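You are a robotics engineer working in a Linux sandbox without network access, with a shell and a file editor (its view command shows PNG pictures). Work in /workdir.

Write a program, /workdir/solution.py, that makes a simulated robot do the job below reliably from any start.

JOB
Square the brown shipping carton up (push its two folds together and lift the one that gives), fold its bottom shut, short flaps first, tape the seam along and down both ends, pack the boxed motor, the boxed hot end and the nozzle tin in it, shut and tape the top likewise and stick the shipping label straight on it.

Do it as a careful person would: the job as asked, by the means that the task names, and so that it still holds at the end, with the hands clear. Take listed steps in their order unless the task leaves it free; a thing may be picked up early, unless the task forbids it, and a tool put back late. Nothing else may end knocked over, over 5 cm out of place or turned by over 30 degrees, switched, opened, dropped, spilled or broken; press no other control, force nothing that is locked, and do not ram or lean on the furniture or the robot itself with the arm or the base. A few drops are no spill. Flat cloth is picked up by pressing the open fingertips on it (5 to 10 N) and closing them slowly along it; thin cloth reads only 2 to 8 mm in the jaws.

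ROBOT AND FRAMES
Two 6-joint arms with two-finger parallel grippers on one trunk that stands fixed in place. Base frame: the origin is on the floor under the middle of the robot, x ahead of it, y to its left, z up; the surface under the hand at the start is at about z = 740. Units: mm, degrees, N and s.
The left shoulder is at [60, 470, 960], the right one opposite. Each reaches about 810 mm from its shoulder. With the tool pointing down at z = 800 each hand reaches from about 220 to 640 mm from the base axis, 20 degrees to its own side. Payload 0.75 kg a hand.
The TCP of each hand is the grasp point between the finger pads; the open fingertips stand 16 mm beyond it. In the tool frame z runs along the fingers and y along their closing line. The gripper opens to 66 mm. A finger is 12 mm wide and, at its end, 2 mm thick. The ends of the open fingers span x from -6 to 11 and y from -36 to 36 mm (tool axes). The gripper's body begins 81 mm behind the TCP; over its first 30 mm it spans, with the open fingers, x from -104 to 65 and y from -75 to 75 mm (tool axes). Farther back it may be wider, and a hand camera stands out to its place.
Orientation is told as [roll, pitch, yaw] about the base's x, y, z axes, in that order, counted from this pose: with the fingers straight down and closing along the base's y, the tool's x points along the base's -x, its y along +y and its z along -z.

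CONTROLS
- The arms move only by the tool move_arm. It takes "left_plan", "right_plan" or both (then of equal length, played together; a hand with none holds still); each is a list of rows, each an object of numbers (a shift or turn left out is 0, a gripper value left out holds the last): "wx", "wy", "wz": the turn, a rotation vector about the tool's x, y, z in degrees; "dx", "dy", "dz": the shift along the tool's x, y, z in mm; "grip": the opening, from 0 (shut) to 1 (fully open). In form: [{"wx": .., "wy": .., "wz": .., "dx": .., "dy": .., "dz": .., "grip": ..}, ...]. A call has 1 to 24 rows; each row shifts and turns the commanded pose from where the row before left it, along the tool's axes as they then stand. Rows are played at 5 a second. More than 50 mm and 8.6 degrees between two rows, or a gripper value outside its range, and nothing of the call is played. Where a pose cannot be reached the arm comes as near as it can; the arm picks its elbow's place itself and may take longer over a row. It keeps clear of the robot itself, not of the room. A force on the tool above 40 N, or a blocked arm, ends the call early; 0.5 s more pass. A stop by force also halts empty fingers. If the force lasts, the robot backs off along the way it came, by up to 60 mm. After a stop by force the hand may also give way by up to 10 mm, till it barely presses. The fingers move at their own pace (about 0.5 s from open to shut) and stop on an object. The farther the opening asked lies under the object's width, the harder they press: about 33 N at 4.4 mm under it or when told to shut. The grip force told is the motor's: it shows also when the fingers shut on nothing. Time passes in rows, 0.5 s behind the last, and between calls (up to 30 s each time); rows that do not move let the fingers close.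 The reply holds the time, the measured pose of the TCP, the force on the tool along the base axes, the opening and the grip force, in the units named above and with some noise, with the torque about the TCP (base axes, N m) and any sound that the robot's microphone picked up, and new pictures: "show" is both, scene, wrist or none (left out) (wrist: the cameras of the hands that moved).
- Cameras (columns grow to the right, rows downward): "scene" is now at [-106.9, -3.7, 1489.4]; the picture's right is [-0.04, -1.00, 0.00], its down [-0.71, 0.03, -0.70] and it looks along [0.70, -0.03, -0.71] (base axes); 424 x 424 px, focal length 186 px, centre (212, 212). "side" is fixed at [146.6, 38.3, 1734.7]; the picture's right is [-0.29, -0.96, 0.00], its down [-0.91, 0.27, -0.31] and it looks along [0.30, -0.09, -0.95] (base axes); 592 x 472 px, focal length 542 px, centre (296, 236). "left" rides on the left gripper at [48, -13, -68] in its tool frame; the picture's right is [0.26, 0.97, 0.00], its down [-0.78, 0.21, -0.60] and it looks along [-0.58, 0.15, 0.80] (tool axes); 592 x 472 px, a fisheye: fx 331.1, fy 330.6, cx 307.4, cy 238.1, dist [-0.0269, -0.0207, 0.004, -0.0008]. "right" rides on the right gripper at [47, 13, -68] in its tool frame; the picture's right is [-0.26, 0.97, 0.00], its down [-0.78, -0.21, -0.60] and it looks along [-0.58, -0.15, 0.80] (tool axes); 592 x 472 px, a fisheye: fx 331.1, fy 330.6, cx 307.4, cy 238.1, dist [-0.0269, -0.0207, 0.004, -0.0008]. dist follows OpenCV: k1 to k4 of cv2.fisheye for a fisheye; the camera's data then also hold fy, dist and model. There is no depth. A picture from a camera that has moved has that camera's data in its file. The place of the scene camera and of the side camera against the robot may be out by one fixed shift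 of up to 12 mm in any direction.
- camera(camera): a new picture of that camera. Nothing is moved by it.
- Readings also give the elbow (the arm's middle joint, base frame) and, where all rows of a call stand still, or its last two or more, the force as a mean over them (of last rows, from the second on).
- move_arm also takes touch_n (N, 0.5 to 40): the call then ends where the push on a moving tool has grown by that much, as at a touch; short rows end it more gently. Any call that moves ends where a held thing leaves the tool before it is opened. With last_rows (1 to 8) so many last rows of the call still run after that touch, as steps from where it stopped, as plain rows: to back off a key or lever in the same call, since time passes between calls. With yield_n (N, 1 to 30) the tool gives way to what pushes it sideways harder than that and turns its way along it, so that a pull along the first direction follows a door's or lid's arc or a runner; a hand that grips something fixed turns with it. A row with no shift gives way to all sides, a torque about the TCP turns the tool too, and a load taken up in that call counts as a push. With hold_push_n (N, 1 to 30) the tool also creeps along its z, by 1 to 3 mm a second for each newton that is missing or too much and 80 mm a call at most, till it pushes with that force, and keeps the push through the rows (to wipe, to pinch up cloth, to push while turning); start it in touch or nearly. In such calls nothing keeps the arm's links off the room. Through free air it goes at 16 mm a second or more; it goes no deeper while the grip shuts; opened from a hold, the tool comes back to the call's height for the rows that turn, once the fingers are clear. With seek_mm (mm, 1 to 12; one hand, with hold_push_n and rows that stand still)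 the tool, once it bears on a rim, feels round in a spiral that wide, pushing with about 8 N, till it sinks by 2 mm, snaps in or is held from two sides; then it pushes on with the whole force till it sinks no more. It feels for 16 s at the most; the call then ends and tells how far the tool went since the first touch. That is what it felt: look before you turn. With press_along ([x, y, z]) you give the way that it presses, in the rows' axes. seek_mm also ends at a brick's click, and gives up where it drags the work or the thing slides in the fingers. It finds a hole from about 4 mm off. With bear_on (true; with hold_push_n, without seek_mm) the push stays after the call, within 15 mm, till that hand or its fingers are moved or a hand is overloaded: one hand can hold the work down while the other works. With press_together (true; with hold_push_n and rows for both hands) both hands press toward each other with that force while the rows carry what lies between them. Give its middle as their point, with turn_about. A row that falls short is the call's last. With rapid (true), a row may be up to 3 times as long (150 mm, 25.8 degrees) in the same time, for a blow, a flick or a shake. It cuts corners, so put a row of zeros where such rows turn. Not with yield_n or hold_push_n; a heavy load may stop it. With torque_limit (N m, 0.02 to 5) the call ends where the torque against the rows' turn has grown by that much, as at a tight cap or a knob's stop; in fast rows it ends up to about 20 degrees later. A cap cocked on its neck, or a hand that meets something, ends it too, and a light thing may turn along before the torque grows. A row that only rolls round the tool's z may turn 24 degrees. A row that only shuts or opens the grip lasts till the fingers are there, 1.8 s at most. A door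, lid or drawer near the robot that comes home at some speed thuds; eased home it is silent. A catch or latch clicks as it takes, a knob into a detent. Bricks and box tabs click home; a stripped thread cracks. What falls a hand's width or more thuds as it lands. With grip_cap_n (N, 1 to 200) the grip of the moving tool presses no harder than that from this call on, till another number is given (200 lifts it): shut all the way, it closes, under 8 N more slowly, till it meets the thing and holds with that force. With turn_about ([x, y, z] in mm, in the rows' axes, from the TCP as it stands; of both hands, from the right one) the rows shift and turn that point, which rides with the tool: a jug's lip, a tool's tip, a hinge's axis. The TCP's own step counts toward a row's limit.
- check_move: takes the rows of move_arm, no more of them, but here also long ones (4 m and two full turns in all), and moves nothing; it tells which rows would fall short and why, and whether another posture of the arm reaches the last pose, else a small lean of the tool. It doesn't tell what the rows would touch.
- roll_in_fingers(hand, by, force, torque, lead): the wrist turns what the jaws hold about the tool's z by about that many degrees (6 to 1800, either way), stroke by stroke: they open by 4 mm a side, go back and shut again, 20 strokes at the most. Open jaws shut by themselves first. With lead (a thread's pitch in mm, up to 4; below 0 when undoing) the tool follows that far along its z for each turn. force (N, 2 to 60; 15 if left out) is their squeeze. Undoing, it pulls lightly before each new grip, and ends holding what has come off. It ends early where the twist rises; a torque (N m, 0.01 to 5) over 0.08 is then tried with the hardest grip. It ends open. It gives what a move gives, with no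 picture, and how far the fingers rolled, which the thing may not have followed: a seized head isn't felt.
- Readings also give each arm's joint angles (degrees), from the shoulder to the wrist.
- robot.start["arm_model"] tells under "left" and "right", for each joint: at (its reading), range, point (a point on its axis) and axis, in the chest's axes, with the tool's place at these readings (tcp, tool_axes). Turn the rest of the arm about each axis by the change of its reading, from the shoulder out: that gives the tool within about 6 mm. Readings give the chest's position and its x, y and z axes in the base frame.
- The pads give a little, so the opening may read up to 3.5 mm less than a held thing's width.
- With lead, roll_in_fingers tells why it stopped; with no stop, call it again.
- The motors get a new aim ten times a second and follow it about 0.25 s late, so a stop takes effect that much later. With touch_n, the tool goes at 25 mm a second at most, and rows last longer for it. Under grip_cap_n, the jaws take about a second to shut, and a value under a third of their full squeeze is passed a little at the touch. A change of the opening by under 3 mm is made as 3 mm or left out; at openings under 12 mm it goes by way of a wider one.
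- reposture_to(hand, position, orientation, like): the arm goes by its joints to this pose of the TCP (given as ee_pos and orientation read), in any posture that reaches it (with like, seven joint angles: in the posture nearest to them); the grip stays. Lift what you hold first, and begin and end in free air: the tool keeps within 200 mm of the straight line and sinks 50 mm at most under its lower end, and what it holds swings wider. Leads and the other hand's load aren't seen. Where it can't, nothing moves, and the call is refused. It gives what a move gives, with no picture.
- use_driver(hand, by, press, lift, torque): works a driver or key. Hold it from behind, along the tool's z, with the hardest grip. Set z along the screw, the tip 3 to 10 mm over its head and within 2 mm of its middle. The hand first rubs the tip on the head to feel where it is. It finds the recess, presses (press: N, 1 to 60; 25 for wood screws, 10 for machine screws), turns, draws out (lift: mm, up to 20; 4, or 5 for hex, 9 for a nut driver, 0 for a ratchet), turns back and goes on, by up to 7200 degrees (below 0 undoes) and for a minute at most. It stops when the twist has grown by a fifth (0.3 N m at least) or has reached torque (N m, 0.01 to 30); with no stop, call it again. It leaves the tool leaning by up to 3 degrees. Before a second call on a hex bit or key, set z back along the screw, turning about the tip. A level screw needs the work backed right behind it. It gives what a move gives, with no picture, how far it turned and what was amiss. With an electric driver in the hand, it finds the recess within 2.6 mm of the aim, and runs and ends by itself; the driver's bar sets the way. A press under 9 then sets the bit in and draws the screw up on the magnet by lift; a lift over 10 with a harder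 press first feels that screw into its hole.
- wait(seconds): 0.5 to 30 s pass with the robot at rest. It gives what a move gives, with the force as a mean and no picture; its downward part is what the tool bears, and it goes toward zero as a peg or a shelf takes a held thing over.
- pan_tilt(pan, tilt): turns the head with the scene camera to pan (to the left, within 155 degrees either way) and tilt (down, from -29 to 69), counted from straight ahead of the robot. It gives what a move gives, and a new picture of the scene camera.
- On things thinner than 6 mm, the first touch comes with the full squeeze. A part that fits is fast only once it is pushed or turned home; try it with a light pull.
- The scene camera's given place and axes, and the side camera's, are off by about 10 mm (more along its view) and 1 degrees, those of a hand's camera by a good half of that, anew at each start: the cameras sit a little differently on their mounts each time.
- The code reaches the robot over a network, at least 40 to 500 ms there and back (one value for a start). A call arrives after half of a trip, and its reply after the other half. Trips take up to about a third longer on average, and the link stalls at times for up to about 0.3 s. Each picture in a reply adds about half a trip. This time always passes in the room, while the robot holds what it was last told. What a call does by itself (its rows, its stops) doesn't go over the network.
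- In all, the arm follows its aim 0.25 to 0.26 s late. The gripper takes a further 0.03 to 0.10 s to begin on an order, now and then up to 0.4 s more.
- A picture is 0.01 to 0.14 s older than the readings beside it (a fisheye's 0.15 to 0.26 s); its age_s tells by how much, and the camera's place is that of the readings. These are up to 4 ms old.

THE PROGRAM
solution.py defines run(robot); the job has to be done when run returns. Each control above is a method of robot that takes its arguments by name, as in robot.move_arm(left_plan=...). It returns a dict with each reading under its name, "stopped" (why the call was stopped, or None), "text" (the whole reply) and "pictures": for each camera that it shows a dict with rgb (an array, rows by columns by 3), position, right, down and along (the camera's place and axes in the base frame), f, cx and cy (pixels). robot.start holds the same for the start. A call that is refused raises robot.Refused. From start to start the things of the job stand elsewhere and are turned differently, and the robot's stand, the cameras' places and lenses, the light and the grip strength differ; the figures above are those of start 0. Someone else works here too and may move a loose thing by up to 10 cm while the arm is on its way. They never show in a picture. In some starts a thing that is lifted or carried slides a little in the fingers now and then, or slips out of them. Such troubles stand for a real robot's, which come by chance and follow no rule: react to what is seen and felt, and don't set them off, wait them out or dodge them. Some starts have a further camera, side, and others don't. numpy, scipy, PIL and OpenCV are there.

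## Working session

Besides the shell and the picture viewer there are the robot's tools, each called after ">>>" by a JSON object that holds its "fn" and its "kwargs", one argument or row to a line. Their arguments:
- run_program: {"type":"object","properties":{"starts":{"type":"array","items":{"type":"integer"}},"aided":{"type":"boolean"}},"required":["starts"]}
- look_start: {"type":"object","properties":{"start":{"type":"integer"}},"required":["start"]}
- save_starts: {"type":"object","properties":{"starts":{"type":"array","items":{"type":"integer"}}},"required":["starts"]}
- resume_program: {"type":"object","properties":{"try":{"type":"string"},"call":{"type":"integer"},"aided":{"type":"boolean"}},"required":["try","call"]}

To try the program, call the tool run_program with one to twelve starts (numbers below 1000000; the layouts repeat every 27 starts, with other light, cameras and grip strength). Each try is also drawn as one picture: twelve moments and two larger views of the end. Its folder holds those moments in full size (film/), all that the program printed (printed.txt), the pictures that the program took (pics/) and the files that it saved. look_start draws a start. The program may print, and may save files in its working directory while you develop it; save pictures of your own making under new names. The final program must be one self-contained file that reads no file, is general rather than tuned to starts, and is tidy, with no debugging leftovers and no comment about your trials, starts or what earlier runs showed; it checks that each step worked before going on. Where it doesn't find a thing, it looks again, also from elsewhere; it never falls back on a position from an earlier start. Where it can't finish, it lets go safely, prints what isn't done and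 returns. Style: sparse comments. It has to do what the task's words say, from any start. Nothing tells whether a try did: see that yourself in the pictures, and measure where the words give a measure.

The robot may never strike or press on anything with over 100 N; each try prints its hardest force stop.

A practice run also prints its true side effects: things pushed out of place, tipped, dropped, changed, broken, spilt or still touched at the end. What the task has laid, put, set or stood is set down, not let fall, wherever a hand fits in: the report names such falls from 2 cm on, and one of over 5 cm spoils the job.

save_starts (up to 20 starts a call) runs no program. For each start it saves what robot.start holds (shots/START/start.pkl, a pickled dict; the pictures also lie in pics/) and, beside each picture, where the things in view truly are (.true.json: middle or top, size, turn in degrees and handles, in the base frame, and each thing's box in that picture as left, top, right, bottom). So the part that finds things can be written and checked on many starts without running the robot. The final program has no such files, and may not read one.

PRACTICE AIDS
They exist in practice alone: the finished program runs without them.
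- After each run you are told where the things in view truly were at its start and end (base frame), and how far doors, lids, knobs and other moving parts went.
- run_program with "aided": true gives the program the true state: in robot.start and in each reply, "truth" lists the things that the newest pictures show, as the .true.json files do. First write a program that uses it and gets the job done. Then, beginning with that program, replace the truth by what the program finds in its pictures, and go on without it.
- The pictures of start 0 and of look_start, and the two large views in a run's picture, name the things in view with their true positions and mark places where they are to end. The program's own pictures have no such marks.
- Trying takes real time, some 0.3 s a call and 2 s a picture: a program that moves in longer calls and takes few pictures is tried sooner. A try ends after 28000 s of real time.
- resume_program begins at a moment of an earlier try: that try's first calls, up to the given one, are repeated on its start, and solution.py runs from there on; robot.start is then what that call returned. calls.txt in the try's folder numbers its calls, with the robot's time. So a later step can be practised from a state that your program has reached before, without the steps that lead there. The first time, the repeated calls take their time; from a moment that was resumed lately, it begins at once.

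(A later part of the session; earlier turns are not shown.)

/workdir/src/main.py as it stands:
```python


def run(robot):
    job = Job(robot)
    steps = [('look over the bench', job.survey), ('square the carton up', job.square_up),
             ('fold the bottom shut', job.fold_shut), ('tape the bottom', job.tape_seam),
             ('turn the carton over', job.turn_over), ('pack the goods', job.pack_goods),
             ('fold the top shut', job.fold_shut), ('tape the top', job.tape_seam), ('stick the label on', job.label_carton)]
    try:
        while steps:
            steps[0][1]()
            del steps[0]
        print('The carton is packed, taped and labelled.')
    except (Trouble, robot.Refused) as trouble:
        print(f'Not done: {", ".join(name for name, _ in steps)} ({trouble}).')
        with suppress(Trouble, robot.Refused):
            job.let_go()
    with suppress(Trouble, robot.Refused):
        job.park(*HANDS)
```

```bash
cd /workdir && wc -l src/*.py && grep -n "    def \|^def \|^class " src/job.py src/main.py | cut -c1-140
```

```text
   45 src/base0.py
  128 src/bot1.py
  113 src/calib.py
   44 src/cam.py
  132 src/devrig.py
   44 src/exp.py
   44 src/exp_all.py
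   23 src/exp_flip.py
   21 src/exp_fold.py
   23 src/exp_gun.py
   14 src/exp_label.py
   22 src/exp_long.py
   63 src/exp_old1.py
   24 src/exp_sq.py
   25 src/exp_stand.py
   54 src/exp_tape15.py
  604 src/job.py
  129 src/kin.py
   19 src/main.py
  198 src/rig.py
  259 src/see.py
 2028 total
src/job.py:13:def blade(c, s, turn, depth, z, tilt=57, width=66):
src/job.py:19:def between(a, b, t):
src/job.py:23:class Job(Rig):
src/job.py:24:    def __init__(self, robot):
src/job.py:32:    def both(self, pose, *steps, **options):
src/job.py:35:    def find(self, what, hands, target, far, tilt, fit, least):
src/job.py:46:    def watch(self, *hinges, rise=0):
src/job.py:51:    def watch_standing(self):
src/job.py:54:    def repeat(self, step, done, tries=3):
src/job.py:69:    def put_down(self, hand):
src/job.py:78:    def let_go(self):
src/job.py:94:    def seize(self, hand, thing, shape, grasp, width, force):
src/job.py:96:        def look_closely(degrees):
src/job.py:118:    def top(self):
src/job.py:123:    def level(self):
src/job.py:134:    def slide_flat(self):
src/job.py:135:        def press(hand, c, z, force=0):
src/job.py:148:    def take_back_flap(self):
src/job.py:150:        def edge(s, depth, z, *more):
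src/job.py:169:    def open_tube(self):
src/job.py:171:        def push(a, force=0, gap=0, rise=0):
src/job.py:176:        def lift(a, force=0):
src/job.py:196:    def set_tube_down(self):
src/job.py:213:    def push_folds_together(self):
src/job.py:215:        def pinch(hand, c, skew, force=0, rise=0):
src/job.py:232:    def square_up(self):
src/job.py:237:    def turn_to(self, goal):
src/job.py:238:        def astride(hand, c, gap=0, force=0, rise=0):
src/job.py:246:        def turn_carton():
src/job.py:260:    def bend_in(self, hinge, out, lean, force, start):
src/job.py:262:        def with_pad(hand, share, push=0, rise=0):
src/job.py:274:    def fold_short_flaps(self):
src/job.py:276:        def with_tip(hand, f, rise=0):
src/job.py:293:    def trap_short_flaps(self):
src/job.py:295:        def pinch(hand, f, back=0, rise=0):
src/job.py:300:        def wedge(z, lean=14):
src/job.py:303:        def turn_in(hand, f, to):
src/job.py:326:    def fold_long_flaps(self):
src/job.py:334:    def fold_shut(self):
src/job.py:341:    def take_gun(self):
src/job.py:342:        def grasp(at, most=17):
src/job.py:357:    def roller(self, point, way, lean, forward=0, down=0):
src/job.py:363:    def seat_gun(self):
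src/job.py:373:    def gauge_gun(self):
src/job.py:386:    def run_tape(self):
src/job.py:388:        def roll(*steps, speed=8, rest=0):
src/job.py:392:        def hold(s, t, turn, tilt, rise, force=0):
src/job.py:414:    def seam_is_taped(self):
src/job.py:416:        def taped(view, middle, normal):
src/job.py:425:        def facing_end(hand):
src/job.py:436:    def tape_once(self):
src/job.py:454:    def tape_seam(self):
src/job.py:459:    def lay_down(self):
src/job.py:461:        def squeeze(hand, c, z, turn, gap=0, force=0):
src/job.py:478:    def stand_upright(self):
src/job.py:500:    def turn_over(self):
src/job.py:506:    def spread_long_flaps(self):
src/job.py:508:        def within(hand, f, force=0, rise=0):
src/job.py:521:    def pack(self, good):
src/job.py:522:        def grasp(at):
src/job.py:545:    def pack_goods(self):
src/job.py:552:    def find_label(self):
src/job.py:557:    def take_label(self):
src/job.py:573:    def see_label(self, goal):
src/job.py:576:    def stick_label(self):
src/job.py:584:        def dab(s):
src/job.py:603:    def label_carton(self):
src/main.py:3:def run(robot):
```

```bash
cd /workdir && wc -c src/{kin,cam,calib,rig,see,job,main}.py && cat src/rig.py
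```

```text
 3230 src/kin.py
 1793 src/cam.py
 5649 src/calib.py
10186 src/rig.py
12281 src/see.py
31423 src/job.py
  844 src/main.py
65406 total


# ---------------------------------------------------------------- moving and looking

HOME = A(15, -25, 115, 0, 80, 10)
SURVEY = ((15, -25, 115, 0, 80, 10), (0, 35, 80, 70, 110, -30), (0, 15, 135, 100, 95, -65), (25, -20, 135, 80, 35, -120),
          (45, 20, 60, -30, 90, -105), (70, 5, 130, -105, 55, -135), (60, -10, 125, -105, 35, -10), (65, 10, 125, -80, 50, 100),
          (35, 25, 45, 25, 100, 35), (-5, 20, 90, 45, 50, 140), (-5, 5, 125, 100, 35, 70))
STIFF = A(48, 265, 227, 85, 60, 7.2)
LOW, HIGH = A(-170, -100, 15, -168, -100, -169), A(170, 69, 175, 168, 124, 169)


class Trouble(Exception):
    """A step that did not work."""


def solve(hand, pose):
    q = joints_for(hand, *pose)
    return q if q is not None and (LOW < q).all() and (q < HIGH).all() else None


def lag(hand, q, way):
    """How far the joints trail their command under gravity and friction."""
    points, axes, p, R = chain(hand, q)
    lever = (axes * np.cross(p - 90 * R[:, 2] - points, -Z)).sum(1) / 1000
    return way * (A(0.15, 0.3, 0.5, 0.32, 0.25, 0.3) + A(0, 0.6, 0, 0, 0, 0) * lever) - A(0, 1.7, 0.5, 5, 6, 0) * lever


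class Rig:
    def __init__(self, robot):
        self.robot, self.reply = robot, robot.start
        self.zero, self.mount, self.way, self.trim = ({h: np.zeros(6) for h in HANDS} for _ in range(4))
        self.scene_error, self.masks, self.shift = np.zeros(6), {}, np.zeros(3)
        self.sent = {h: self.reading(h) for h in HANDS}
        self.goal = {h: self.joints(h) for h in HANDS}
        self.shut = dict.fromkeys(HANDS, False)

    def reading(self, hand):
        R = Rot.from_euler('xyz', self.reply[hand + '_orientation'], degrees=True).as_matrix() @ R0
        return Pose(A(*self.reply[hand + '_ee_pos']), R)

    def joints(self, hand):
        return joint_reading(self.reply, hand) + self.zero[hand]

    def at(self, hand, q):
        return Pose(*chain(hand, q)[2:]) + self.shift

    def pose(self, hand):
        return self.at(hand, self.joints(hand))

    def aimed(self, hand):
        return self.at(hand, self.goal[hand])

    def force(self, hand):
        return A(*self.reply[hand + '_contact_force'])

    def width(self, hand):
        return self.reply[hand + '_gripper_width']

    def play(self, paths, grip=None, show=None, **options):
        """Sends the hands' joint paths as rows."""
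        rows, steps = {h: [] for h in paths}, []
        for step, qs in enumerate(zip(*paths.values())):
            ends = {}
            for h, q in zip(paths, qs):
                self.way[h] = np.clip(self.way[h] + (q - self.goal[h]) / 0.15, -1, 1)
                self.goal[h], self.shut[h] = q, self.shut[h] if grip is None else grip == 0
                p, R = chain(h, q - self.zero[h] + self.trim[h] + lag(h, q, self.way[h]))[2:]
                ends[h] = p - self.sent[h].p, rotvec(self.sent[h].R.T @ R)
            n = int(max(max(norm(d) / 49, norm(w) / 8.5) for d, w in ends.values())) + 1
            steps += [step] * n
            for h, (d, w) in ends.items():
                for _ in range(n):
                    p, R = self.sent[h]
                    row = dict(zip(('dx', 'dy', 'dz', 'wx', 'wy', 'wz'), map(float, np.append(d @ R, w) / n)))
                    rows[h].append(row if grip is None else dict(row, grip=float(grip)))
                    self.sent[h] = Pose(p + d / n, R @ turned(w / n))
        for i in range(0, len(steps), 24):
            pictures = dict(show=show) if show and i + 24 >= len(steps) else {}
            self.reply = self.robot.move_arm(**{h + '_plan': r[i:i + 24] for h, r in rows.items()}, **pictures, **options)
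            if self.reply['stopped']:
                for h in paths:
                    self.sent[h], self.goal[h] = self.reading(h), self.joints(h)
                parted = re.search(r'row (\d+) \((left|right) hand\): the held thing', self.reply['stopped'])
                if not parted or self.shut[parted[2]]:
                    raise Trouble('an arm was ' + self.reply['stopped'].split(';')[0])
                step = steps[min(i + int(parted[1]), len(steps) - 1)]  # open fingers only lost touch with something
                return self.play({h: path[step:] for h, path in paths.items()}, grip, show, **options)

    def go(self, speed=35, swing=False, rest=0, **options):
        """Moves the hands named left and right through a pose or a list of poses, on straight lines or by their joints."""
        routes = {h: options.pop(h) for h in HANDS if h in options}
        routes = {h: [r] if isinstance(r, Pose) else r for h, r in routes.items()}
        paths = {h: [self.goal[h]] for h in routes}
        for poses in zip(*routes.values()):
            legs = {h: self.leg(h, paths[h][-1], pose, swing) for h, pose in zip(routes, poses)}
            n = 1
            for h, leg in legs.items():
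                marks = [chain(h, leg(t))[2:] for t in np.linspace(0, 1, 5)]
                for (p0, Ra), (p1, Rb) in zip(marks, marks[1:]):
                    n = max(n, int(4 * max(norm(p1 - p0), 5.5 * norm(rotvec(Ra.T @ Rb))) / speed) + 1)
            for h, leg in legs.items():
                paths[h] += [leg(i / n) for i in range(1, n + 1)]
        if swing:
            self.trim.update({h: np.zeros(6) for h in routes})
        return self.play({h: path[1:] + path[-1:] * rest for h, path in paths.items()}, **options)

    def leg(self, hand, q0, pose, swing):
        def reach(target):
            q = solve(hand, target - self.shift)
            if q is None:
                raise Trouble(f'the {hand} hand cannot reach {target.p.round()}')
            return q

        if swing:
            q1 = reach(pose)
            return lambda t: q0 + (q1 - q0) * t
        p, R = self.at(hand, q0)
        w = rotvec(R.T @ pose.R)
        return lambda t: reach(Pose(p + (pose.p - p) * t, R @ turned(w * t))) if t else q0

    def pressing(self, hand, pose, force, point=None):
        """The pose to command so that the soft arm, held at pose, pushes with force."""
        q = self.leg(hand, self.goal[hand], pose, True)(1)
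        points, axes = chain(hand, q)[:2]
        torque = (axes * np.cross((pose.p if point is None else point) - points, force)).sum(1) / 1000
        return self.at(hand, q + np.degrees(torque / STIFF))

    def move(self, hand, *poses, **options):
        return self.go(**{hand: list(poses)}, **options)

    def settle(self, *hands, within=1.5):
        """Trims the command until the free hands are where they were sent."""
        for _ in range(3):
            off = [h for h in hands if norm(self.pose(h).p - self.aimed(h).p) > within]
            if not off:
                break
            for h in off:
                miss = self.goal[h] - self.joints(h)
                miss[np.abs(miss) < 0.12] = 0
                self.trim[h] = np.clip(self.trim[h] + miss * (miss * self.way[h] >= 0), -2, 2)
                self.way[h] = np.where(miss == 0, self.way[h], np.sign(miss))
            self.play({h: [self.goal[h]] for h in off})

    def touch_down(self, hand, step=3, most=27):
        """Lowers the hand step by step until it bears on something."""
        free = np.inf
        for _ in range(most // step):
            self.move(hand, self.aimed(hand) - step * Z)
            free = min(self.force(hand)[2], free + 1)
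            if self.force(hand)[2] > min(free + 6, 20):
                return
        raise Trouble('the bench was not felt')

    def grip(self, hand, opening, **options):
        return self.play({hand: [self.goal[hand]] * 3}, grip=opening, **options)

    def park(self, *hands, **options):
        return self.go(**{h: self.at(h, HOME) for h in hands}, swing=True, **options)

    def withdraw(self, hand):
        """Loosens the fingers, backs out and raises the arm."""
        with suppress(Trouble):
            self.play({hand: [self.joints(hand)] * 3})
            self.grip(hand, 0.5 if self.width(hand) > 60 else min(1, (self.width(hand) + 12) / 66), grip_cap_n=200)
            self.move(hand, self.aimed(hand) - 55 * self.aimed(hand).R[:, 2] + 8 * Z, speed=12)
        with suppress(Trouble):
            self.move(hand, self.at(hand, self.goal[hand] - A(0, 22, 0, 0, 0, 0)), swing=True, speed=20)

    def look(self, camera):
        view = View(self.robot.camera(camera=camera)['pictures'][camera])
        if camera not in HANDS:
            return View(view.pic, view.p + self.scene_error[:3] + self.shift, turned(self.scene_error[3:]) @ view.R)
        p, R = corrected(view, camera, joint_reading(self.reply, camera), self.zero[camera], self.mount[camera])
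        return View(view.pic, p + self.shift, R, self.masks[camera] if self.width(camera) > 62 else past_fingers(view.rgb))

    def take_command(self, *hands, within=4.0):
        """Restates a free hand's commanded pose, which the robot alters wherever it keeps an arm clear of itself."""
        for h in hands:
            if norm(self.pose(h).p - self.aimed(h).p) >= within:
                angles = Rot.from_matrix(self.sent[h].R @ R0).as_euler('xyz', degrees=True)
                with suppress(self.robot.Refused):
                    self.reply = self.robot.reposture_to(hand=h, position=self.sent[h].p.tolist(), orientation=angles.tolist(),
                                                         like=self.reply[h + '_joint angles'])

    def survey(self):
        """Looks at the bench from many postures and learns from that where the hands and cameras truly are."""
        shots = []
        self.take_command(*HANDS, within=0)
        for q in SURVEY:
            self.go(**{h: self.at(h, q) for h in HANDS}, swing=True, speed=42, rest=2, grip=1, show='wrist')
            shots += [(h, joint_reading(self.reply, h), View(self.reply['pictures'][h])) for h in HANDS]
        self.masks = {h: open_view([view.rgb for hand, _, view in shots if hand == h]) for h in HANDS}
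        arms, self.scene_error, agreeing = calibrate(shots, self.look('scene'), self.masks)
        if agreeing < 500:
            raise Trouble('the cameras could not be calibrated')
        for h, (zero, mount) in arms.items():
            self.zero[h], self.mount[h], self.goal[h] = zero, mount, self.goal[h] + zero
```

```bash
cd /workdir && sed -n 1,122p src/job.py && sed -n 545,604p src/job.py && cat src/main.py
```

```text
# ---------------------------------------------------------------- the job

STRAIGHT, SLANTED, TAPING = Place(A(395, 15, BENCH), -90), Place(A(403, -40, BENCH), -45), Place(A(395, -44, BENCH), -36)
GOODS = (Good('boxed motor', (72, 50, 42), (-0.3, 1, 0.3), 0, 14, -16),
         Good('boxed hot end', (96, 48, 30), (-0.5, 0, 0.5), 8, 16, 16),
         Good('nozzle tin', (53, 53, 24), (1, -0.7, -0.3), -68, -21, 0))
SKEW, FLAP = (80, 100), (-40, 110)
PIVOT = A(3, 0, 10)


def blade(c, s, turn, depth, z, tilt=57, width=66):
    """The pose with the lower fingertip at depth past the near edge of the lying carton."""
    R = aim(c.yaw + 90 + turn, tilt, -90)
    return Pose(c.at(s, depth - 126, z) - R @ A(2.5, width / 2 + 3, 16), R)


def between(a, b, t):
    return Place(a.p + (b.p - a.p) * t, a.yaw + wrap(b.yaw - a.yaw) * t)


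class Job(Rig):
    def __init__(self, robot):
        super().__init__(robot)
        self.carton, self.model = Place(A(440, 0, BENCH), -88, (2,)), lying
        self.gun, self.gun_rest, self.reach, self.droop = Place(A(380, -295, BENCH), 0), None, None, None
        self.board, self.flat = Place(A(445, 330, BENCH), -90), Place(A(520, 15, BENCH), -90)
        self.label = Place(A(410, -425, BENCH + 89), 0)
        self.taped, self.labelled, self.packed, self.views, self.loads = False, False, [], [], {}

    def both(self, pose, *steps, **options):
        return self.go(**{h: [pose(h, *step) for step in steps] for h in HANDS}, **options)

    def find(self, what, hands, target, far, tilt, fit, least):
        """Looks at the target, again from elsewhere if need be, until the fit is good."""
        for k, aside in enumerate((0 * X, A(30, 50, 30), A(-20, -50, 40))):
            self.go(**{h: vantage(h, target + aside, far, tilt) for h in hands}, swing=True, rest=2, grip=1)
            self.take_command(*hands)
            self.views = [self.look(camera) for camera in (*hands, 'scene')]
            found = fit(self.views, k)
            if found.match > least:
                return found
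        raise Trouble(f'the {what} was not found')

    def watch(self, *hinges, rise=0):
        middle = np.clip(self.carton.p, A(390, -40, 0), A(470, 40, 0)) + (750 if self.model is lying else 850) * Z
        self.carton = self.find('carton', HANDS, middle, 390, 20, lambda views, k: locate(
            views, self.model, self.carton, 120 + 30 * k, 28 + 20 * k, hinges, rise), 0.25)

    def watch_standing(self):
        self.watch(SKEW, *[FLAP] * (0 if self.taped else 4))

    def repeat(self, step, done, tries=3):
        """Takes the step until it is done, with a fresh look after any trouble."""
        reason = 'it did not come out as it should'
        for _ in range(tries):
            if done():
                return
            try:
                step()
            except Trouble as trouble:
                reason = trouble
                self.let_go()
                self.watch((0, 110), *[FLAP] * (0 if self.taped else len(self.carton.angles) - 1))
        if not done():
            raise Trouble(reason)

    def put_down(self, hand):
        """Sets what the hand carries down where it belongs."""
        place = self.loads.pop(hand)
        self.move(hand, place + 240 * Z, swing=True, speed=25)
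        self.move(hand, place + 45 * Z, speed=25)
        self.move(hand, place + Z, speed=6)
        self.grip(hand, min(1, (self.width(hand) + 25) / 66), grip_cap_n=200)
        self.move(hand, place + 130 * Z, speed=25)

    def let_go(self):
        self.loads = {h: place for h, place in self.loads.items() if self.width(h) > 15}
        for hand in HANDS:
            if hand not in self.loads:
                if self.shut[hand] and self.width(hand) > 1:
                    with suppress(Trouble):
                        self.touch_down(hand, 5, 150)
                self.withdraw(hand)
        for hand in list(self.loads):
            with suppress(Trouble):
                self.move(hand, self.pose(hand) + 90 * Z, speed=12)
            try:
                self.put_down(hand)
            except Trouble:
                self.withdraw(hand)

    def seize(self, hand, thing, shape, grasp, width, force):
        """Comes down on the thing, following it if it has moved, and checks that it sits rightly in the jaws."""
        def look_closely(degrees):
            return locate([self.look(hand)], shape, thing, 42, degrees * (len(shape().blocks) > 0), rise=1)

        self.move(hand, grasp(thing) + 42 * Z - 90 * grasp(thing).R[:, 2], swing=True, grip=1)
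        for _ in range(4):
            self.move(hand, grasp(thing) + 42 * Z, speed=20)
            self.settle(hand)
            before, thing = thing, look_closely(12)
            if thing.match < 0.3:
                raise Trouble('a thing was no longer where it had been seen')
            if thing.near(before, 5, 4):
                break
        self.move(hand, grasp(thing), speed=10)
        self.grip(hand, 0, grip_cap_n=force)
        held = look_closely(6)
        if abs(self.width(hand) - width) > 4.5 or held.match < 0.3 or abs((held.p - thing.p) @ self.pose(hand).R[:, 0]) > 13:
            self.grip(hand, 1, grip_cap_n=200)
            raise Trouble('a thing was not gripped well')
        self.loads[hand] = grasp(thing)
        return thing

    @property
    def top(self):
        return 179.0 if self.model is upside_down else 105.0

    # ------------------------------------------------------------ squaring up

    def pack_goods(self):
        self.repeat(self.spread_long_flaps, lambda: max(self.carton.angles[1::2]) < -14)
        for good in GOODS:
            self.repeat(lambda: self.pack(good), lambda: good in self.packed, 4)

    # ------------------------------------------------------------ labelling

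    def find_label(self):
        self.label = self.find('label', ['right'], self.label.p, 230, 0,
                               lambda views, k: locate(views[:1], label_shape, self.label, 120, 40), 0.45)
        return self.label

    def take_label(self):
        label = self.find_label()
        take = Pose(label.at(-53, -30, 1), aim(label.yaw + 55, 80, 90))
        ready = take - 60 * take.R[:, 2]
        self.move('right', ready + 100 * Z, swing=True, grip=0.35)
        self.move('right', ready)
        self.move('right', take, speed=10)
        self.settle('right')
        self.grip('right', 0)
        self.move('right', take - 15 * label.along + 5 * Z, take - 25 * label.along + 50 * Z, speed=7)
        goal = Place(self.carton.at(0, -28, self.top), self.carton.yaw)
        put = take.about(label.p, rot(Z, goal.yaw - label.yaw)) + (goal.at(-10, 0, 12) - label.p)
        self.move('right', take + 150 * Z, put + 70 * Z, swing=True, speed=25)
        self.move('right', put, speed=7)
        return goal

    def see_label(self, goal):
        return self.find('label', ['left'], goal.p, 290, 20, lambda views, k: locate(views, label_shape, goal, 60, 30), 0.35)

    def stick_label(self):
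        goal = self.take_label()
        for _ in range(4):
            label = self.see_label(goal)
            if label.near(goal, 5, 1.5):
                break
            self.move('right', self.aimed('right').about(label.p, rot(Z, goal.yaw - label.yaw)) + (goal.p - label.p), speed=6, rest=1)

        def dab(s):
            pose = tip(label.at(s, 0), aim(label.yaw - 15, 42))
            self.move('left', pose + 50 * Z, swing=True, grip=0.6)
            self.move('left', pose + 10 * Z, self.pressing('left', pose, -10 * Z), speed=8)

        dab(25)
        clear = self.aimed('right') + 4 * Z
        self.move('right', clear, grip=0.12, rest=3)
        self.move('right', clear - 25 * clear.R[:, 2], clear - 48 * clear.R[:, 2] + 6 * Z, speed=8)
        self.move('right', self.aimed('right') + 100 * Z)
        self.park('right')
        self.move('left', self.aimed('left') + 50 * Z)
        for s in (-42, -8, 42):
            dab(s)
            self.move('left', self.aimed('left') + 50 * Z)
        if not self.see_label(goal).near(goal, 22, 5):
            raise Trouble('the label is not straight')
        self.labelled = True

    def label_carton(self):
        self.repeat(self.stick_label, lambda: self.labelled)


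def run(robot):
    job = Job(robot)
    steps = [('look over the bench', job.survey), ('square the carton up', job.square_up),
             ('fold the bottom shut', job.fold_shut), ('tape the bottom', job.tape_seam),
             ('turn the carton over', job.turn_over), ('pack the goods', job.pack_goods),
             ('fold the top shut', job.fold_shut), ('tape the top', job.tape_seam), ('stick the label on', job.label_carton)]
    try:
        while steps:
            steps[0][1]()
            del steps[0]
        print('The carton is packed, taped and labelled.')
    except (Trouble, robot.Refused) as trouble:
        print(f'Not done: {", ".join(name for name, _ in steps)} ({trouble}).')
        with suppress(Trouble, robot.Refused):
            job.let_go()
    with suppress(Trouble, robot.Refused):
        job.park(*HANDS)
```

```bash
cd /workdir && sed -n 122,545p src/job.py
```

```text
    def level(self):
        """Finds the bench's height, and room to open the carton beside the board with the goods."""
        self.watch(rise=1)
        self.shift = (BENCH - self.carton.p[2]) * Z
        self.carton = self.carton._replace(p=self.carton.p + self.shift)
        self.board = self.find('order board', ['left'], self.board.p, 380, 0,
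                               lambda views, k: locate(views, board_shape, self.board, 100, 25), 0.3)
        room = (self.flat.at(-190, -12) - self.board.at(75, 0)) @ self.board.along
        self.flat = self.flat._replace(p=self.flat.at(np.clip(40 - room, 0, 35), 0))
        self.find_label()

    def slide_flat(self):
        def press(hand, c, z, force=0):
            s, height = (-160, 8) if hand == 'left' else (105, 12)
            return self.pressing(hand, tip(c.at(s, -20, height + z), aim(-40 * SIDE[hand], 10)), -force * Z)

        c = self.carton
        self.both(press, (c, 80), swing=True, grip=0)
        self.both(press, (c, 12))
        self.both(press, (c, 0, 6), speed=8)
        self.both(press, (between(c, self.flat, 0.5), 0, 6.5), (self.flat, 0, 7), speed=14)
        self.both(press, (self.flat, 90))
        self.carton = self.flat._replace(angles=c.angles)
        self.watch()

    def take_back_flap(self):
        """The left hand holds the carton down while the right works a finger under the top flap and pinches it."""
        def edge(s, depth, z, *more):
            return blade(c, s, 15, depth, z + floor, *more)

        c, floor = self.carton, 0
        hold = tip(c.at(-55, -20, 12), aim(-45, 10))
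        self.go(left=hold + 80 * Z, right=edge(90, -18, 70, 45), swing=True, grip=1)
        self.go(left=hold + 12 * Z, right=edge(90, -18, 8))
        self.settle(*HANDS)
        self.touch_down('right')
        floor = self.pose('right').p[2] + self.pose('right').R[2] @ A(2.5, 36, 16) - BENCH
        self.go(left=self.pressing('left', hold, -12 * Z), right=edge(90, -12, 2), speed=6)
        self.settle('right', within=1.2)
        self.move('right', edge(90, 8, 1.5), edge(90, 11, 9), edge(90, 13, 18, 66), speed=5)
        self.move('right', *[edge(125 if k % 2 else 80, 19 + 7 * k, 19, 68) for k in range(4)], speed=12)
        self.move('right', edge(120, 44, 28, 61, 3), grip=0, speed=8, rest=3)
        self.move('left', hold + 90 * Z)
        if not 1.2 < self.width('right') < 5:
            raise Trouble('the flap was not caught')

    def open_tube(self):
        """Pushes the left fold toward the right one while that side is lifted."""
        def push(a, force=0, gap=0, rise=0):
            lean = min(0.6 * a - 10, 46)
            pose = tip(c.at(-40 - 150 * cos(a) - gap, -12, 5 * abs(sin(lean)) + rise), aim(c.yaw, lean))
            return self.pressing('left', pose, force * (c.along - 0.4 * Z))

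        def lift(a, force=0):
            return self.pressing('right', blade(c, 130, 12, 36, max(28, 8 + 150 * sin(a)), min(90, 58 + 0.7 * a), 3), -force * c.along)

        self.repeat(self.slide_flat, lambda: self.carton.near(self.flat, 15, 5) and self.carton.p[1] < self.flat.p[1] + 9)
        c = self.carton
        self.take_back_flap()
        self.move('right', lift(0), speed=10)
        self.move('left', push(0, 0, 19, 80), swing=True, grip=0.7)
        self.move('left', push(0, 0, 19, 20))
        self.settle('left', within=3)
        self.move('left', push(0, 0, 19, -3), push(0, 3, 0, -1), speed=8)
        steps = (15, 6), (22, 7), (30, 7), (45, 6), (60, 6), (75, 6), (90, 6), (100, 6)
        self.go(left=[push(*step) for step in steps], right=[lift(*step) for step in steps], speed=9)
        span = (self.pose('right').p - self.pose('left').p) @ c.along
        self.go(left=[push(65, 0, 0, 6), push(40, 0, 0, 12), push(20, 0, 20, 150)], right=[lift(90)] * 3, speed=20)
        if not 120 < span < 235:
            self.move('right', lift(45), lift(0), speed=15)
            raise Trouble('the carton did not open')
        self.set_tube_down()

    def set_tube_down(self):
        c, start, end = self.carton, self.aimed('right'), A(425, -100, BENCH + 249)
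        self.park('left')
        path = []
        for k in (0, 15, 30, 45, 60, 75, 90):
            p = start.p + (end - start.p) * k / 90
            path.append(Pose(A(*p[:2], BENCH + 25 + 249 * sin(k) + 150 * cos(k)), rot(c.along, -k) @ start.R))
        self.move('right', *path, speed=20)
        down = Pose(end, path[-1].R)
        self.move('right', down - 6 * Z, speed=8)
        self.grip('right', 0.5)
        self.move('right', down.about(end, rot(heading(-45), 15)) + 45 * Z, speed=15)
        self.move('right', self.aimed('right') + A(-50, -70, 30))
        self.model = upside_down
        self.carton = Place(A(*end[:2], BENCH) - 45 * c.along - 75 * heading(c.yaw + 50), c.yaw, (50, 0, 0, 0, 0))
        self.watch((25, 100))

    def push_folds_together(self):
        """Holds the long flaps next to the two folds and pushes them on past square, since the card springs back."""
        def pinch(hand, c, skew, force=0, rise=0):
            arm = -SIDE[hand] * (72 * c.along + 76.5 * heading(c.yaw + skew))
            pose = Pose(c.p + arm + (241 + rise) * Z, aim(c.yaw + 90 - 90 * SIDE[hand], 43))
            return self.pressing(hand, pose, -force * unit(arm))

        c, skew = self.carton, self.carton.angles[0]
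        self.both(pinch, (c, skew, 0, 60), swing=True, grip=0.42)
        self.settle(*HANDS, within=3)
        self.both(pinch, (c, skew), speed=15)
        self.both(pinch, (c, skew), grip=0, rest=2)
        self.both(pinch, *[(STRAIGHT, a, a / 24) for a in np.linspace(skew + 25, 137, 5)], speed=14, rest=2)
        self.both(pinch, (STRAIGHT, 110, 2), (STRAIGHT, 82), speed=16)
        self.both(pinch, (STRAIGHT, 82), grip=0.5, rest=1)
        self.both(pinch, (STRAIGHT, 82, 0, 60))
        self.carton = STRAIGHT._replace(angles=(80, *c.angles[1:]))
        self.watch((25, 105))

    def square_up(self):
        self.level()
        self.repeat(self.open_tube, lambda: self.model is upside_down, 4)
        self.repeat(self.push_folds_together, lambda: self.carton.angles[0] > 72)

    def turn_to(self, goal):
        def astride(hand, c, gap=0, force=0, rise=0):
            """Open fingers on either side of an upright edge."""
            k, askew = SIDE[hand], np.clip(-45 - c.yaw, -20, 20)
            inward = k * heading(c.yaw - 40)
            point = c.at(k * (23 * cos(45 + askew) - 113.5), k * (78.5 - 23 * sin(45 + askew)), self.top - 30 + rise)
            pose = tip(point - (3 + gap) * inward, aim(c.yaw + askew + 45 - 90 * k, 30))
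            return self.pressing(hand, pose, force * inward, point)

        def turn_carton():
            c = self.carton
            self.both(astride, (c, 45, 0, 110), swing=True, grip=0.7)
            self.both(astride, (c, 45))
            self.both(astride, *[(between(c, goal, t), 0, 1.5) for t in np.linspace(0, 1, 5)], speed=14)
            self.both(astride, (goal, 45), speed=20)
            self.both(astride, (goal, 45, 0, 110))
            self.carton = goal._replace(angles=c.angles)
            self.watch_standing()

        self.repeat(turn_carton, lambda: self.carton.near(goal, 16, 4.5))

    # ------------------------------------------------------------ folding

    def bend_in(self, hinge, out, lean, force, start):
        """Bends two opposite flaps in at once, each with the pad of the outer finger."""
        def with_pad(hand, share, push=0, rise=0):
            f = np.interp(share, (-1, 0, 1), (min(start[hand], 1.4 * start[hand]) - 10, start[hand] - 5, 90))
            face, R = out[hand] * cos(f) + Z * sin(f), rot(np.cross(Z, out[hand]), 25) @ lean[hand]
            point = hinge[hand] + 58 * (Z * cos(f) - out[hand] * sin(f)) + CARD * face + rise * Z
            return self.pressing(hand, tip(point - 15 * np.sign(out[hand] @ R[:, 1]) * R[:, 1], R), -push * face)

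        self.both(with_pad, (-1, 0, 75), swing=True, grip=0.45)
        self.both(with_pad, (-1, 0, 30))
        self.settle(*HANDS, within=3)
        self.both(with_pad, (-1,), *[(share, min(force, 19 * share)) for share in np.linspace(0, 1, 7)], speed=9, rest=1)
        self.both(with_pad, (0.75,), (0.45,), (0.45, 0, 70), speed=20)

    def fold_short_flaps(self):
        """Folds them so far in that they spring back no higher than about level."""
        def with_tip(hand, f, rise=0):
            R = rot(c.across, -SIDE[hand] * max(0, 150 - f) / 4) @ aim(c.yaw + 90, 15)
            return tip(hinge[hand] + 15 * c.across + 42 * (Z * cos(f) - out[hand] * sin(f)) + rise * Z, R)

        c = self.carton
        out = {h: -SIDE[h] * c.along for h in HANDS}
        hinge = {h: c.at(-110 * SIDE[h], 0.8 * (c.angles[0] - 90) * SIDE[h], self.top - 7) for h in HANDS}
        if min(c.angles[2::2]) < 35:
            self.bend_in(hinge, out, {h: aim(c.yaw + 90, 10) for h in HANDS}, 5, dict(left=c.angles[4], right=c.angles[2]))
        self.both(with_tip, (55, 80), swing=True, grip=0)
        self.both(with_tip, (55, 15))
        self.settle(*HANDS, within=3)
        self.both(with_tip, *[(f, -5) for f in (70, 85, 100, 115, 130)], (150,), (170,), speed=8, rest=2)
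        self.both(with_tip, (150,), (120,), (90,), (55, 20), (55, 85), speed=25)
        self.carton = c._replace(angles=(90, c.angles[1], 92, c.angles[3], 92))
        self.watch((40, 120), FLAP, FLAP, FLAP, FLAP)

    def trap_short_flaps(self):
        """Holds both down with the flanks of the open right fingers, and turns the long flaps over them by their corners."""
        def pinch(hand, f, back=0, rise=0):
            k = SIDE[hand]
            point = c.at(-k * (88 + back), k * (76.7 - 60 * sin(f)), self.top - 2 + 60 * cos(f) + rise)
            return Pose(point, rot(c.along, k * f) @ aim(c.yaw + 90 - 90 * k, 78, 180))

        def wedge(z, lean=14):
            return tip(c.p - 40 * heading(c.yaw + c.angles[0]) + (self.top + z) * Z, aim(c.yaw + 90, lean, 180))

        def turn_in(hand, f, to):
            self.move(hand, pinch(hand, f, 60, 70), swing=True, grip=0.8)
            self.move(hand, pinch(hand, f, 60))
            self.settle(hand, within=2.5)
            self.move(hand, pinch(hand, f), speed=15)
            self.grip(hand, 0)
            self.move(hand, *[pinch(hand, a, 0, -2) for a in np.linspace(f + 15, to, 5)], speed=20, rest=2)

        c = self.carton
        self.move('right', wedge(105, 32), swing=True, grip=1)
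        self.move('right', wedge(30))
        self.settle('right')
        self.move('right', wedge(-22), speed=8)
        turn_in('left', c.angles[3], 78)
        self.grip('right', 0.4)
        self.move('right', wedge(30), wedge(105, 32), wedge(105, 32) + 200 * c.along, speed=25)
        turn_in('right', c.angles[1], 70)
        self.both(pinch, (60,), (43,), speed=25)
        self.both(pinch, (43,), grip=0.25, rest=2)
        self.both(pinch, (43, 60), (43, 70, 90), speed=20)
        self.carton = c._replace(angles=(c.angles[0], 38, 90, 38, 90))
        self.watch_standing()

    def fold_long_flaps(self):
        self.turn_to(SLANTED)
        c = self.carton
        self.bend_in({h: c.at(-11 * SIDE[h], 75 * SIDE[h], self.top - CARD) for h in HANDS}, {h: SIDE[h] * c.across for h in HANDS},
                     {h: aim(c.yaw + 90 - 90 * SIDE[h], 30) for h in HANDS}, 9, dict(left=c.angles[3], right=c.angles[1]))
        self.carton = c._replace(angles=(c.angles[0], 50, c.angles[2], 50, c.angles[4]))
        self.watch_standing()

    def fold_shut(self):
        self.repeat(self.fold_short_flaps, lambda: min(self.carton.angles[2::2]) > 76)
        self.repeat(self.trap_short_flaps, lambda: min(self.carton.angles[1::2]) > 27)
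        self.repeat(self.fold_long_flaps, lambda: min(self.carton.angles[1::2]) > 42)

    # ------------------------------------------------------------ taping

    def take_gun(self):
        def grasp(at, most=17):
            """A little aside where the label feeder stands close by."""
            R = aim(min(at.yaw, bearing('right', at.at(*HANDLE)) - 7), 40, 180)
            aside = np.clip(145 - (at.p - self.label.p) @ self.label.across, 0, most)
            return Pose(at.at(*HANDLE) + aside * at.across + 11 * R[:, 2], R)

        self.gun = self.find('tape gun', ['right'], self.gun.at(95, 0, 50), 300, 0,
                             lambda views, k: locate(views, gun_shape, self.gun, 120, 30 + 70 * k), 0.33)
        self.gun = self.seize('right', self.gun, gun_shape, grasp, 22, 200)
        take = grasp(self.gun, 0)
        self.loads['right'] = self.gun_rest = self.gun_rest or grasp(self.gun)
        self.reach, self.droop = (self.gun.at(*ROLLER) - take.p - take.R @ PIVOT) @ rot(Z, self.gun.yaw), 44
        self.move('right', grasp(self.gun) + 40 * Z, speed=8)
        self.move('right', take + 42 * Z - 90 * take.R[:, 2], take + 280 * Z, speed=20)

    def roller(self, point, way, lean, forward=0, down=0):
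        """The right hand's pose with the gun's roller at the point, headed that way and pressing with these forces."""
        G = frame(np.cross(Z, way), way * sin(lean) - Z * cos(lean))
        R = G @ aim(0, self.droop, 180)
        return self.pressing('right', Pose(point - G @ self.reach - R @ PIVOT, R), forward * way - down * Z, point)

    def seat_gun(self):
        """Stands the gun on its roller and turns the fingers on the handle to the angle that reaches the whole seam."""
        point, way = self.gun.at(100, 10, BOARD + 12), heading(110)
        self.move('right', self.roller(point + 170 * Z, way, -10), swing=True, speed=25)
        self.move('right', self.roller(point + 20 * Z, way, -10), speed=25)
        for self.droop in (self.droop, 34):
            self.move('right', self.roller(point, way, -10, 0, 12), speed=8)
        self.move('right', self.roller(point + 220 * Z, way, -10), speed=25)
        self.gauge_gun()

    def gauge_gun(self):
        """Sees how the gun has settled in the fingers."""
        self.move('right', self.roller(self.carton.at(165, 0, self.top + 40), -self.carton.along, 0), swing=True, speed=25)
        p, R = self.pose('right')
        pivot, G = p + R @ PIVOT, R @ aim(0, self.droop, 180).T
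        self.move('left', vantage('left', pivot + 90 * G[:, 0], 320, 52), swing=True, grip=1, rest=2)
        W = G @ rot(X, 90)
        views = [View(v.pic, (v.p - pivot) @ W, W.T @ v.R, v.mask) for v in map(self.look, ('left', 'right', 'scene'))]
        found = locate(views, held_gun_shape, Place((self.reach + HANDLE - ROLLER) @ rot(X, 90), 0), 21, 25, rise=1)
        if found.match < 0.23 or self.width('right') < 17:
            raise Trouble('the tape gun does not sit well in the hand')
        self.reach, self.droop = found.p @ rot(Z, found.yaw) @ rot(X, -90) + ROLLER - HANDLE, self.droop - found.yaw

    def run_tape(self):
        """Rolls up one end, along the seam and down the other, steering against the way the gun gives in the jaws."""
        def roll(*steps, speed=8, rest=0):
            poses = [self.roller(c.at(-s, t, self.top + z), -c.along, *more) for s, t, z, *more in steps]
            self.move('right', *poses, speed=speed, rest=rest)

        def hold(s, t, turn, tilt, rise, force=0):
            return self.pressing('left', tip(c.at(s, t, self.top + rise), aim(c.yaw + turn, tilt)), -force * Z)

        c, end, astride, beside = self.carton, 110 + CARD + 12, (-50, 0, 0, 35), (0, 58, -55, 55)
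        self.move('left', hold(*astride, 100), swing=True, grip=0.85)
        self.move('left', hold(*astride, 60))
        self.settle('left')
        self.move('left', hold(*astride, 20, 10), hold(*astride, 0, 13 if self.packed else 15), speed=6)
        roll((-end - 35, 0, 0, 0), (-end - 25, 0, -52, 8), speed=15)
        self.settle('right')
        roll((-end, 0, -52, 8, 5), (-end, 0, 0, 8, 6.5), (-end + 4, 0, 24, 4, 3), speed=6)
        roll((-103, 2, 12, 0, 0, 10), (-55, 6, 12, -8, 0, 14))
        self.move('left', hold(*astride, 30), hold(*beside, 30), grip=0.3, speed=20)
        self.move('left', hold(*beside, 0, 15), speed=10)
        roll((100, 7, 12, -15, 0, 12), (110, 7, 12, -45, 0, 6), (end + 12, 7, 10, -58, 0, 4), (end + 8, 7, -2, -62))
        roll((end, 13, 0, -62, -4.5), (end, 18, -48, -62, -6.5), speed=6, rest=1)
        roll((end + 30, 12, -45, -45), speed=6)
        roll((end + 45, 0, -40, -10), (end + 45, 0, 40, 0), speed=15)
        self.move('left', hold(*beside, 70))
        self.park('left')
        roll((-100, 0, 50, 0), speed=25)

    def seam_is_taped(self):
        """Looks for the tape's two edges all along the seam and down either end."""
        def taped(view, middle, normal):
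            points = np.array([patch(middle + t * c.across, 3 * np.cross(normal, c.across), 2 * c.across).reshape(-1, 3)
                               for t in (-17, 17, -31, 31)])
            light = np.log(view.sample(points).mean(1) + 4)
            red, _, blue = (light[:2] - light[2:]).T
            seen = (view.sample(points, view.mask) > 250).reshape(2, 2, -1).all((0, 2))
            contrast = np.abs(red - blue) + red.clip(0) if normal is Z else red - blue  # on top it may glare
            return min(contrast[seen], default=0) > 0.22

        def facing_end(hand):
            return Pose(c.at(-165 * SIDE[hand], 25 * SIDE[hand], self.top + 25), aim(c.yaw + 65 - 90 * SIDE[hand], 25))

        c = self.carton
        self.both(facing_end, (), swing=True, rest=2)
        views = [self.look(h) for h in HANDS]
        along = [any(taped(view, c.at(s, 0, self.top), Z) for view in self.views[:2] + views) for s in range(-100, 101, 10)]
        ends = [taped(view, c.at(-113.5 * SIDE[h], 0, self.top - down), c.along)
                for h, view in zip(HANDS, views) for down in range(12, 40 if self.packed else 50, 9)]
        return all(along + ends)

    def tape_once(self):
        self.turn_to(TAPING)
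        self.take_gun()
        self.gauge_gun()
        for _ in range(3):
            if not 24 < self.droop < 41.5:
                self.seat_gun()
        self.carton = self.find('carton', ['left'], self.carton.at(0, 0, 110), 390, 20, lambda views, k: locate(
            views, self.model, self.carton, 110, 20), 0.25)
        if not self.carton.near(TAPING, 22, 6):
            raise Trouble('the carton has moved')
        self.run_tape()
        self.put_down('right')
        self.carton = self.carton._replace(angles=(90,) * 5)
        self.watch(SKEW)
        self.taped = self.seam_is_taped()
        self.watch_standing()

    def tape_seam(self):
        self.repeat(self.tape_once, lambda: self.taped, 5)

    # ------------------------------------------------------------ turning over

    def lay_down(self):
        """Takes the carton by its ends; the open left fingers turn it onto its side about the shut right ones."""
        def squeeze(hand, c, z, turn, gap=0, force=0):
            point = c.at(-SIDE[hand] * (114 + gap), 0, z)
            R = rot(c.along, -turn) @ aim(c.yaw, 83) if hand == 'left' else aim(c.yaw + 180, 55)
            return self.pressing(hand, tip(point, R), SIDE[hand] * force * c.along, point)

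        self.turn_to(STRAIGHT)
        c, end = Place(self.carton.at(0, -30), self.carton.yaw), Place(STRAIGHT.at(0, 85), -90)
        self.both(squeeze, (c, 260, 0, 30), swing=True, grip=1)
        self.grip('right', 0)
        self.both(squeeze, (c, 120, 0, 20))
        self.both(squeeze, (c, 120, 0, 0, 6), (c, 150, 0, 0, 6), speed=12)
        self.both(squeeze, *[(between(c, end, a / 90), 150 - a / 8 + 25 * sin(2 * a), a, 0, 6) for a in (25, 45, 65, 90)], speed=20)
        self.model, self.carton = on_side, end._replace(angles=(90,))
        self.both(squeeze, (end, 101, 90, 0, 6), (end, 104, 90, 20), speed=10)
        self.both(squeeze, (end, 240, 60, 35))
        self.watch(SKEW)

    def stand_upright(self):
        c = self.carton
        take = Pose(c.at(45, -113, 155), aim(c.yaw + 118, 88, -90))
        ready = take - 60 * take.R[:, 2]
        self.park('left')
        self.move('right', ready + 110 * Z, swing=True, grip=0.6)
        self.move('right', ready)
        self.settle('right')
        self.move('right', take, speed=12)
        self.grip('right', 0)
        if not 1.2 < self.width('right') < 6:
            raise Trouble('the flap was not caught')
        end = STRAIGHT.at(45, 76.5, 166)
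        path = [Pose(take.p + (end - take.p) * a / 90 + (25 + 55 * sin(2 * a)) * Z,
                     rot(Z, (STRAIGHT.yaw - c.yaw) * a / 90) @ rot(c.along, -a) @ take.R) for a in (0, 25, 45, 65, 90)]
        self.move('right', *path, speed=15)
        self.move('right', path[-1] - 29 * Z, speed=8)
        self.grip('right', 0.5)
        self.move('right', path[-1] + 50 * Z, speed=20)
        self.model, self.carton, self.taped = upright, STRAIGHT._replace(angles=(90, 0, 0, 0, 0)), False
        self.watch_standing()

    def turn_over(self):
        self.repeat(self.lay_down, lambda: self.model is on_side)
        self.repeat(self.stand_upright, lambda: self.model is upright)

    # ------------------------------------------------------------ packing

    def spread_long_flaps(self):
        """Bends them outward, for the hand is as wide as the carton."""
        def within(hand, f, force=0, rise=0):
            out = -SIDE[hand] * c.across
            way, face = Z * cos(f) + out * sin(f), out * cos(f) - Z * sin(f)
            point = c.at(0, 0, self.top - 2 + rise) + 77 * out + 55 * way - 5 * face
            return self.pressing(hand, tip(point, aim(c.yaw + 90 - 90 * SIDE[hand] - 15, 40)), force * face)

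        c = self.carton
        self.both(within, (-25, 0, 60), swing=True, grip=0)
        self.settle(*HANDS, within=4)
        self.both(within, (-25,), *[(f, f / 7) for f in (0, 20, 40, 55)], speed=12, rest=2)
        self.both(within, (45,), (10,), (-10, 0, 60), speed=20)
        self.watch_standing()

    def pack(self, good):
        def grasp(at):
            return Pose(at.at(0, 0, low), aim(wrap(at.yaw + 70, 180) - 70, good.lean))

        board, (_, width, height) = self.board.at(0, 0, BOARD), good.size
        c, low = self.carton, max(height - 6, 28)
        above = Pose(c.at(good.spot / 2, 0, 212 + low), aim(c.yaw, 10))
        put = Pose(c.at(good.spot, 2.1 * good.roll, 10 + low * cos(good.roll) + width / 2 * abs(sin(good.roll))),
                   rot(c.along, good.roll) @ aim(c.yaw, good.lean))
        found = self.find(good.name, ['left'], board + A(-25, 0, 25), 310, 0, lambda views, k: spot_good(views[:1], good, board, 180), 0.4)
        take = grasp(self.seize('left', found, good.shape, grasp, width, 16))
        self.move('left', take + 30 * Z, speed=10)
        self.move('left', take + 205 * Z, above)
        self.move('left', put + 75 * Z, speed=20)
        self.settle('left')
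        self.move('left', put, speed=9, rest=1)
        self.grip('left', (width + 9) / 66, grip_cap_n=200)
        self.move('left', put + 100 * Z, speed=12)
        del self.loads['left']
        self.move('left', above)
        self.find(good.name, ['left'], c.at(0, 0, 30), 330, 0, lambda views, k: spot_good(views[:1], good, c.at(0, 0, 7), 100), 0.3)
        self.packed.append(good)
        self.watch_standing()

    def pack_goods(self):
```

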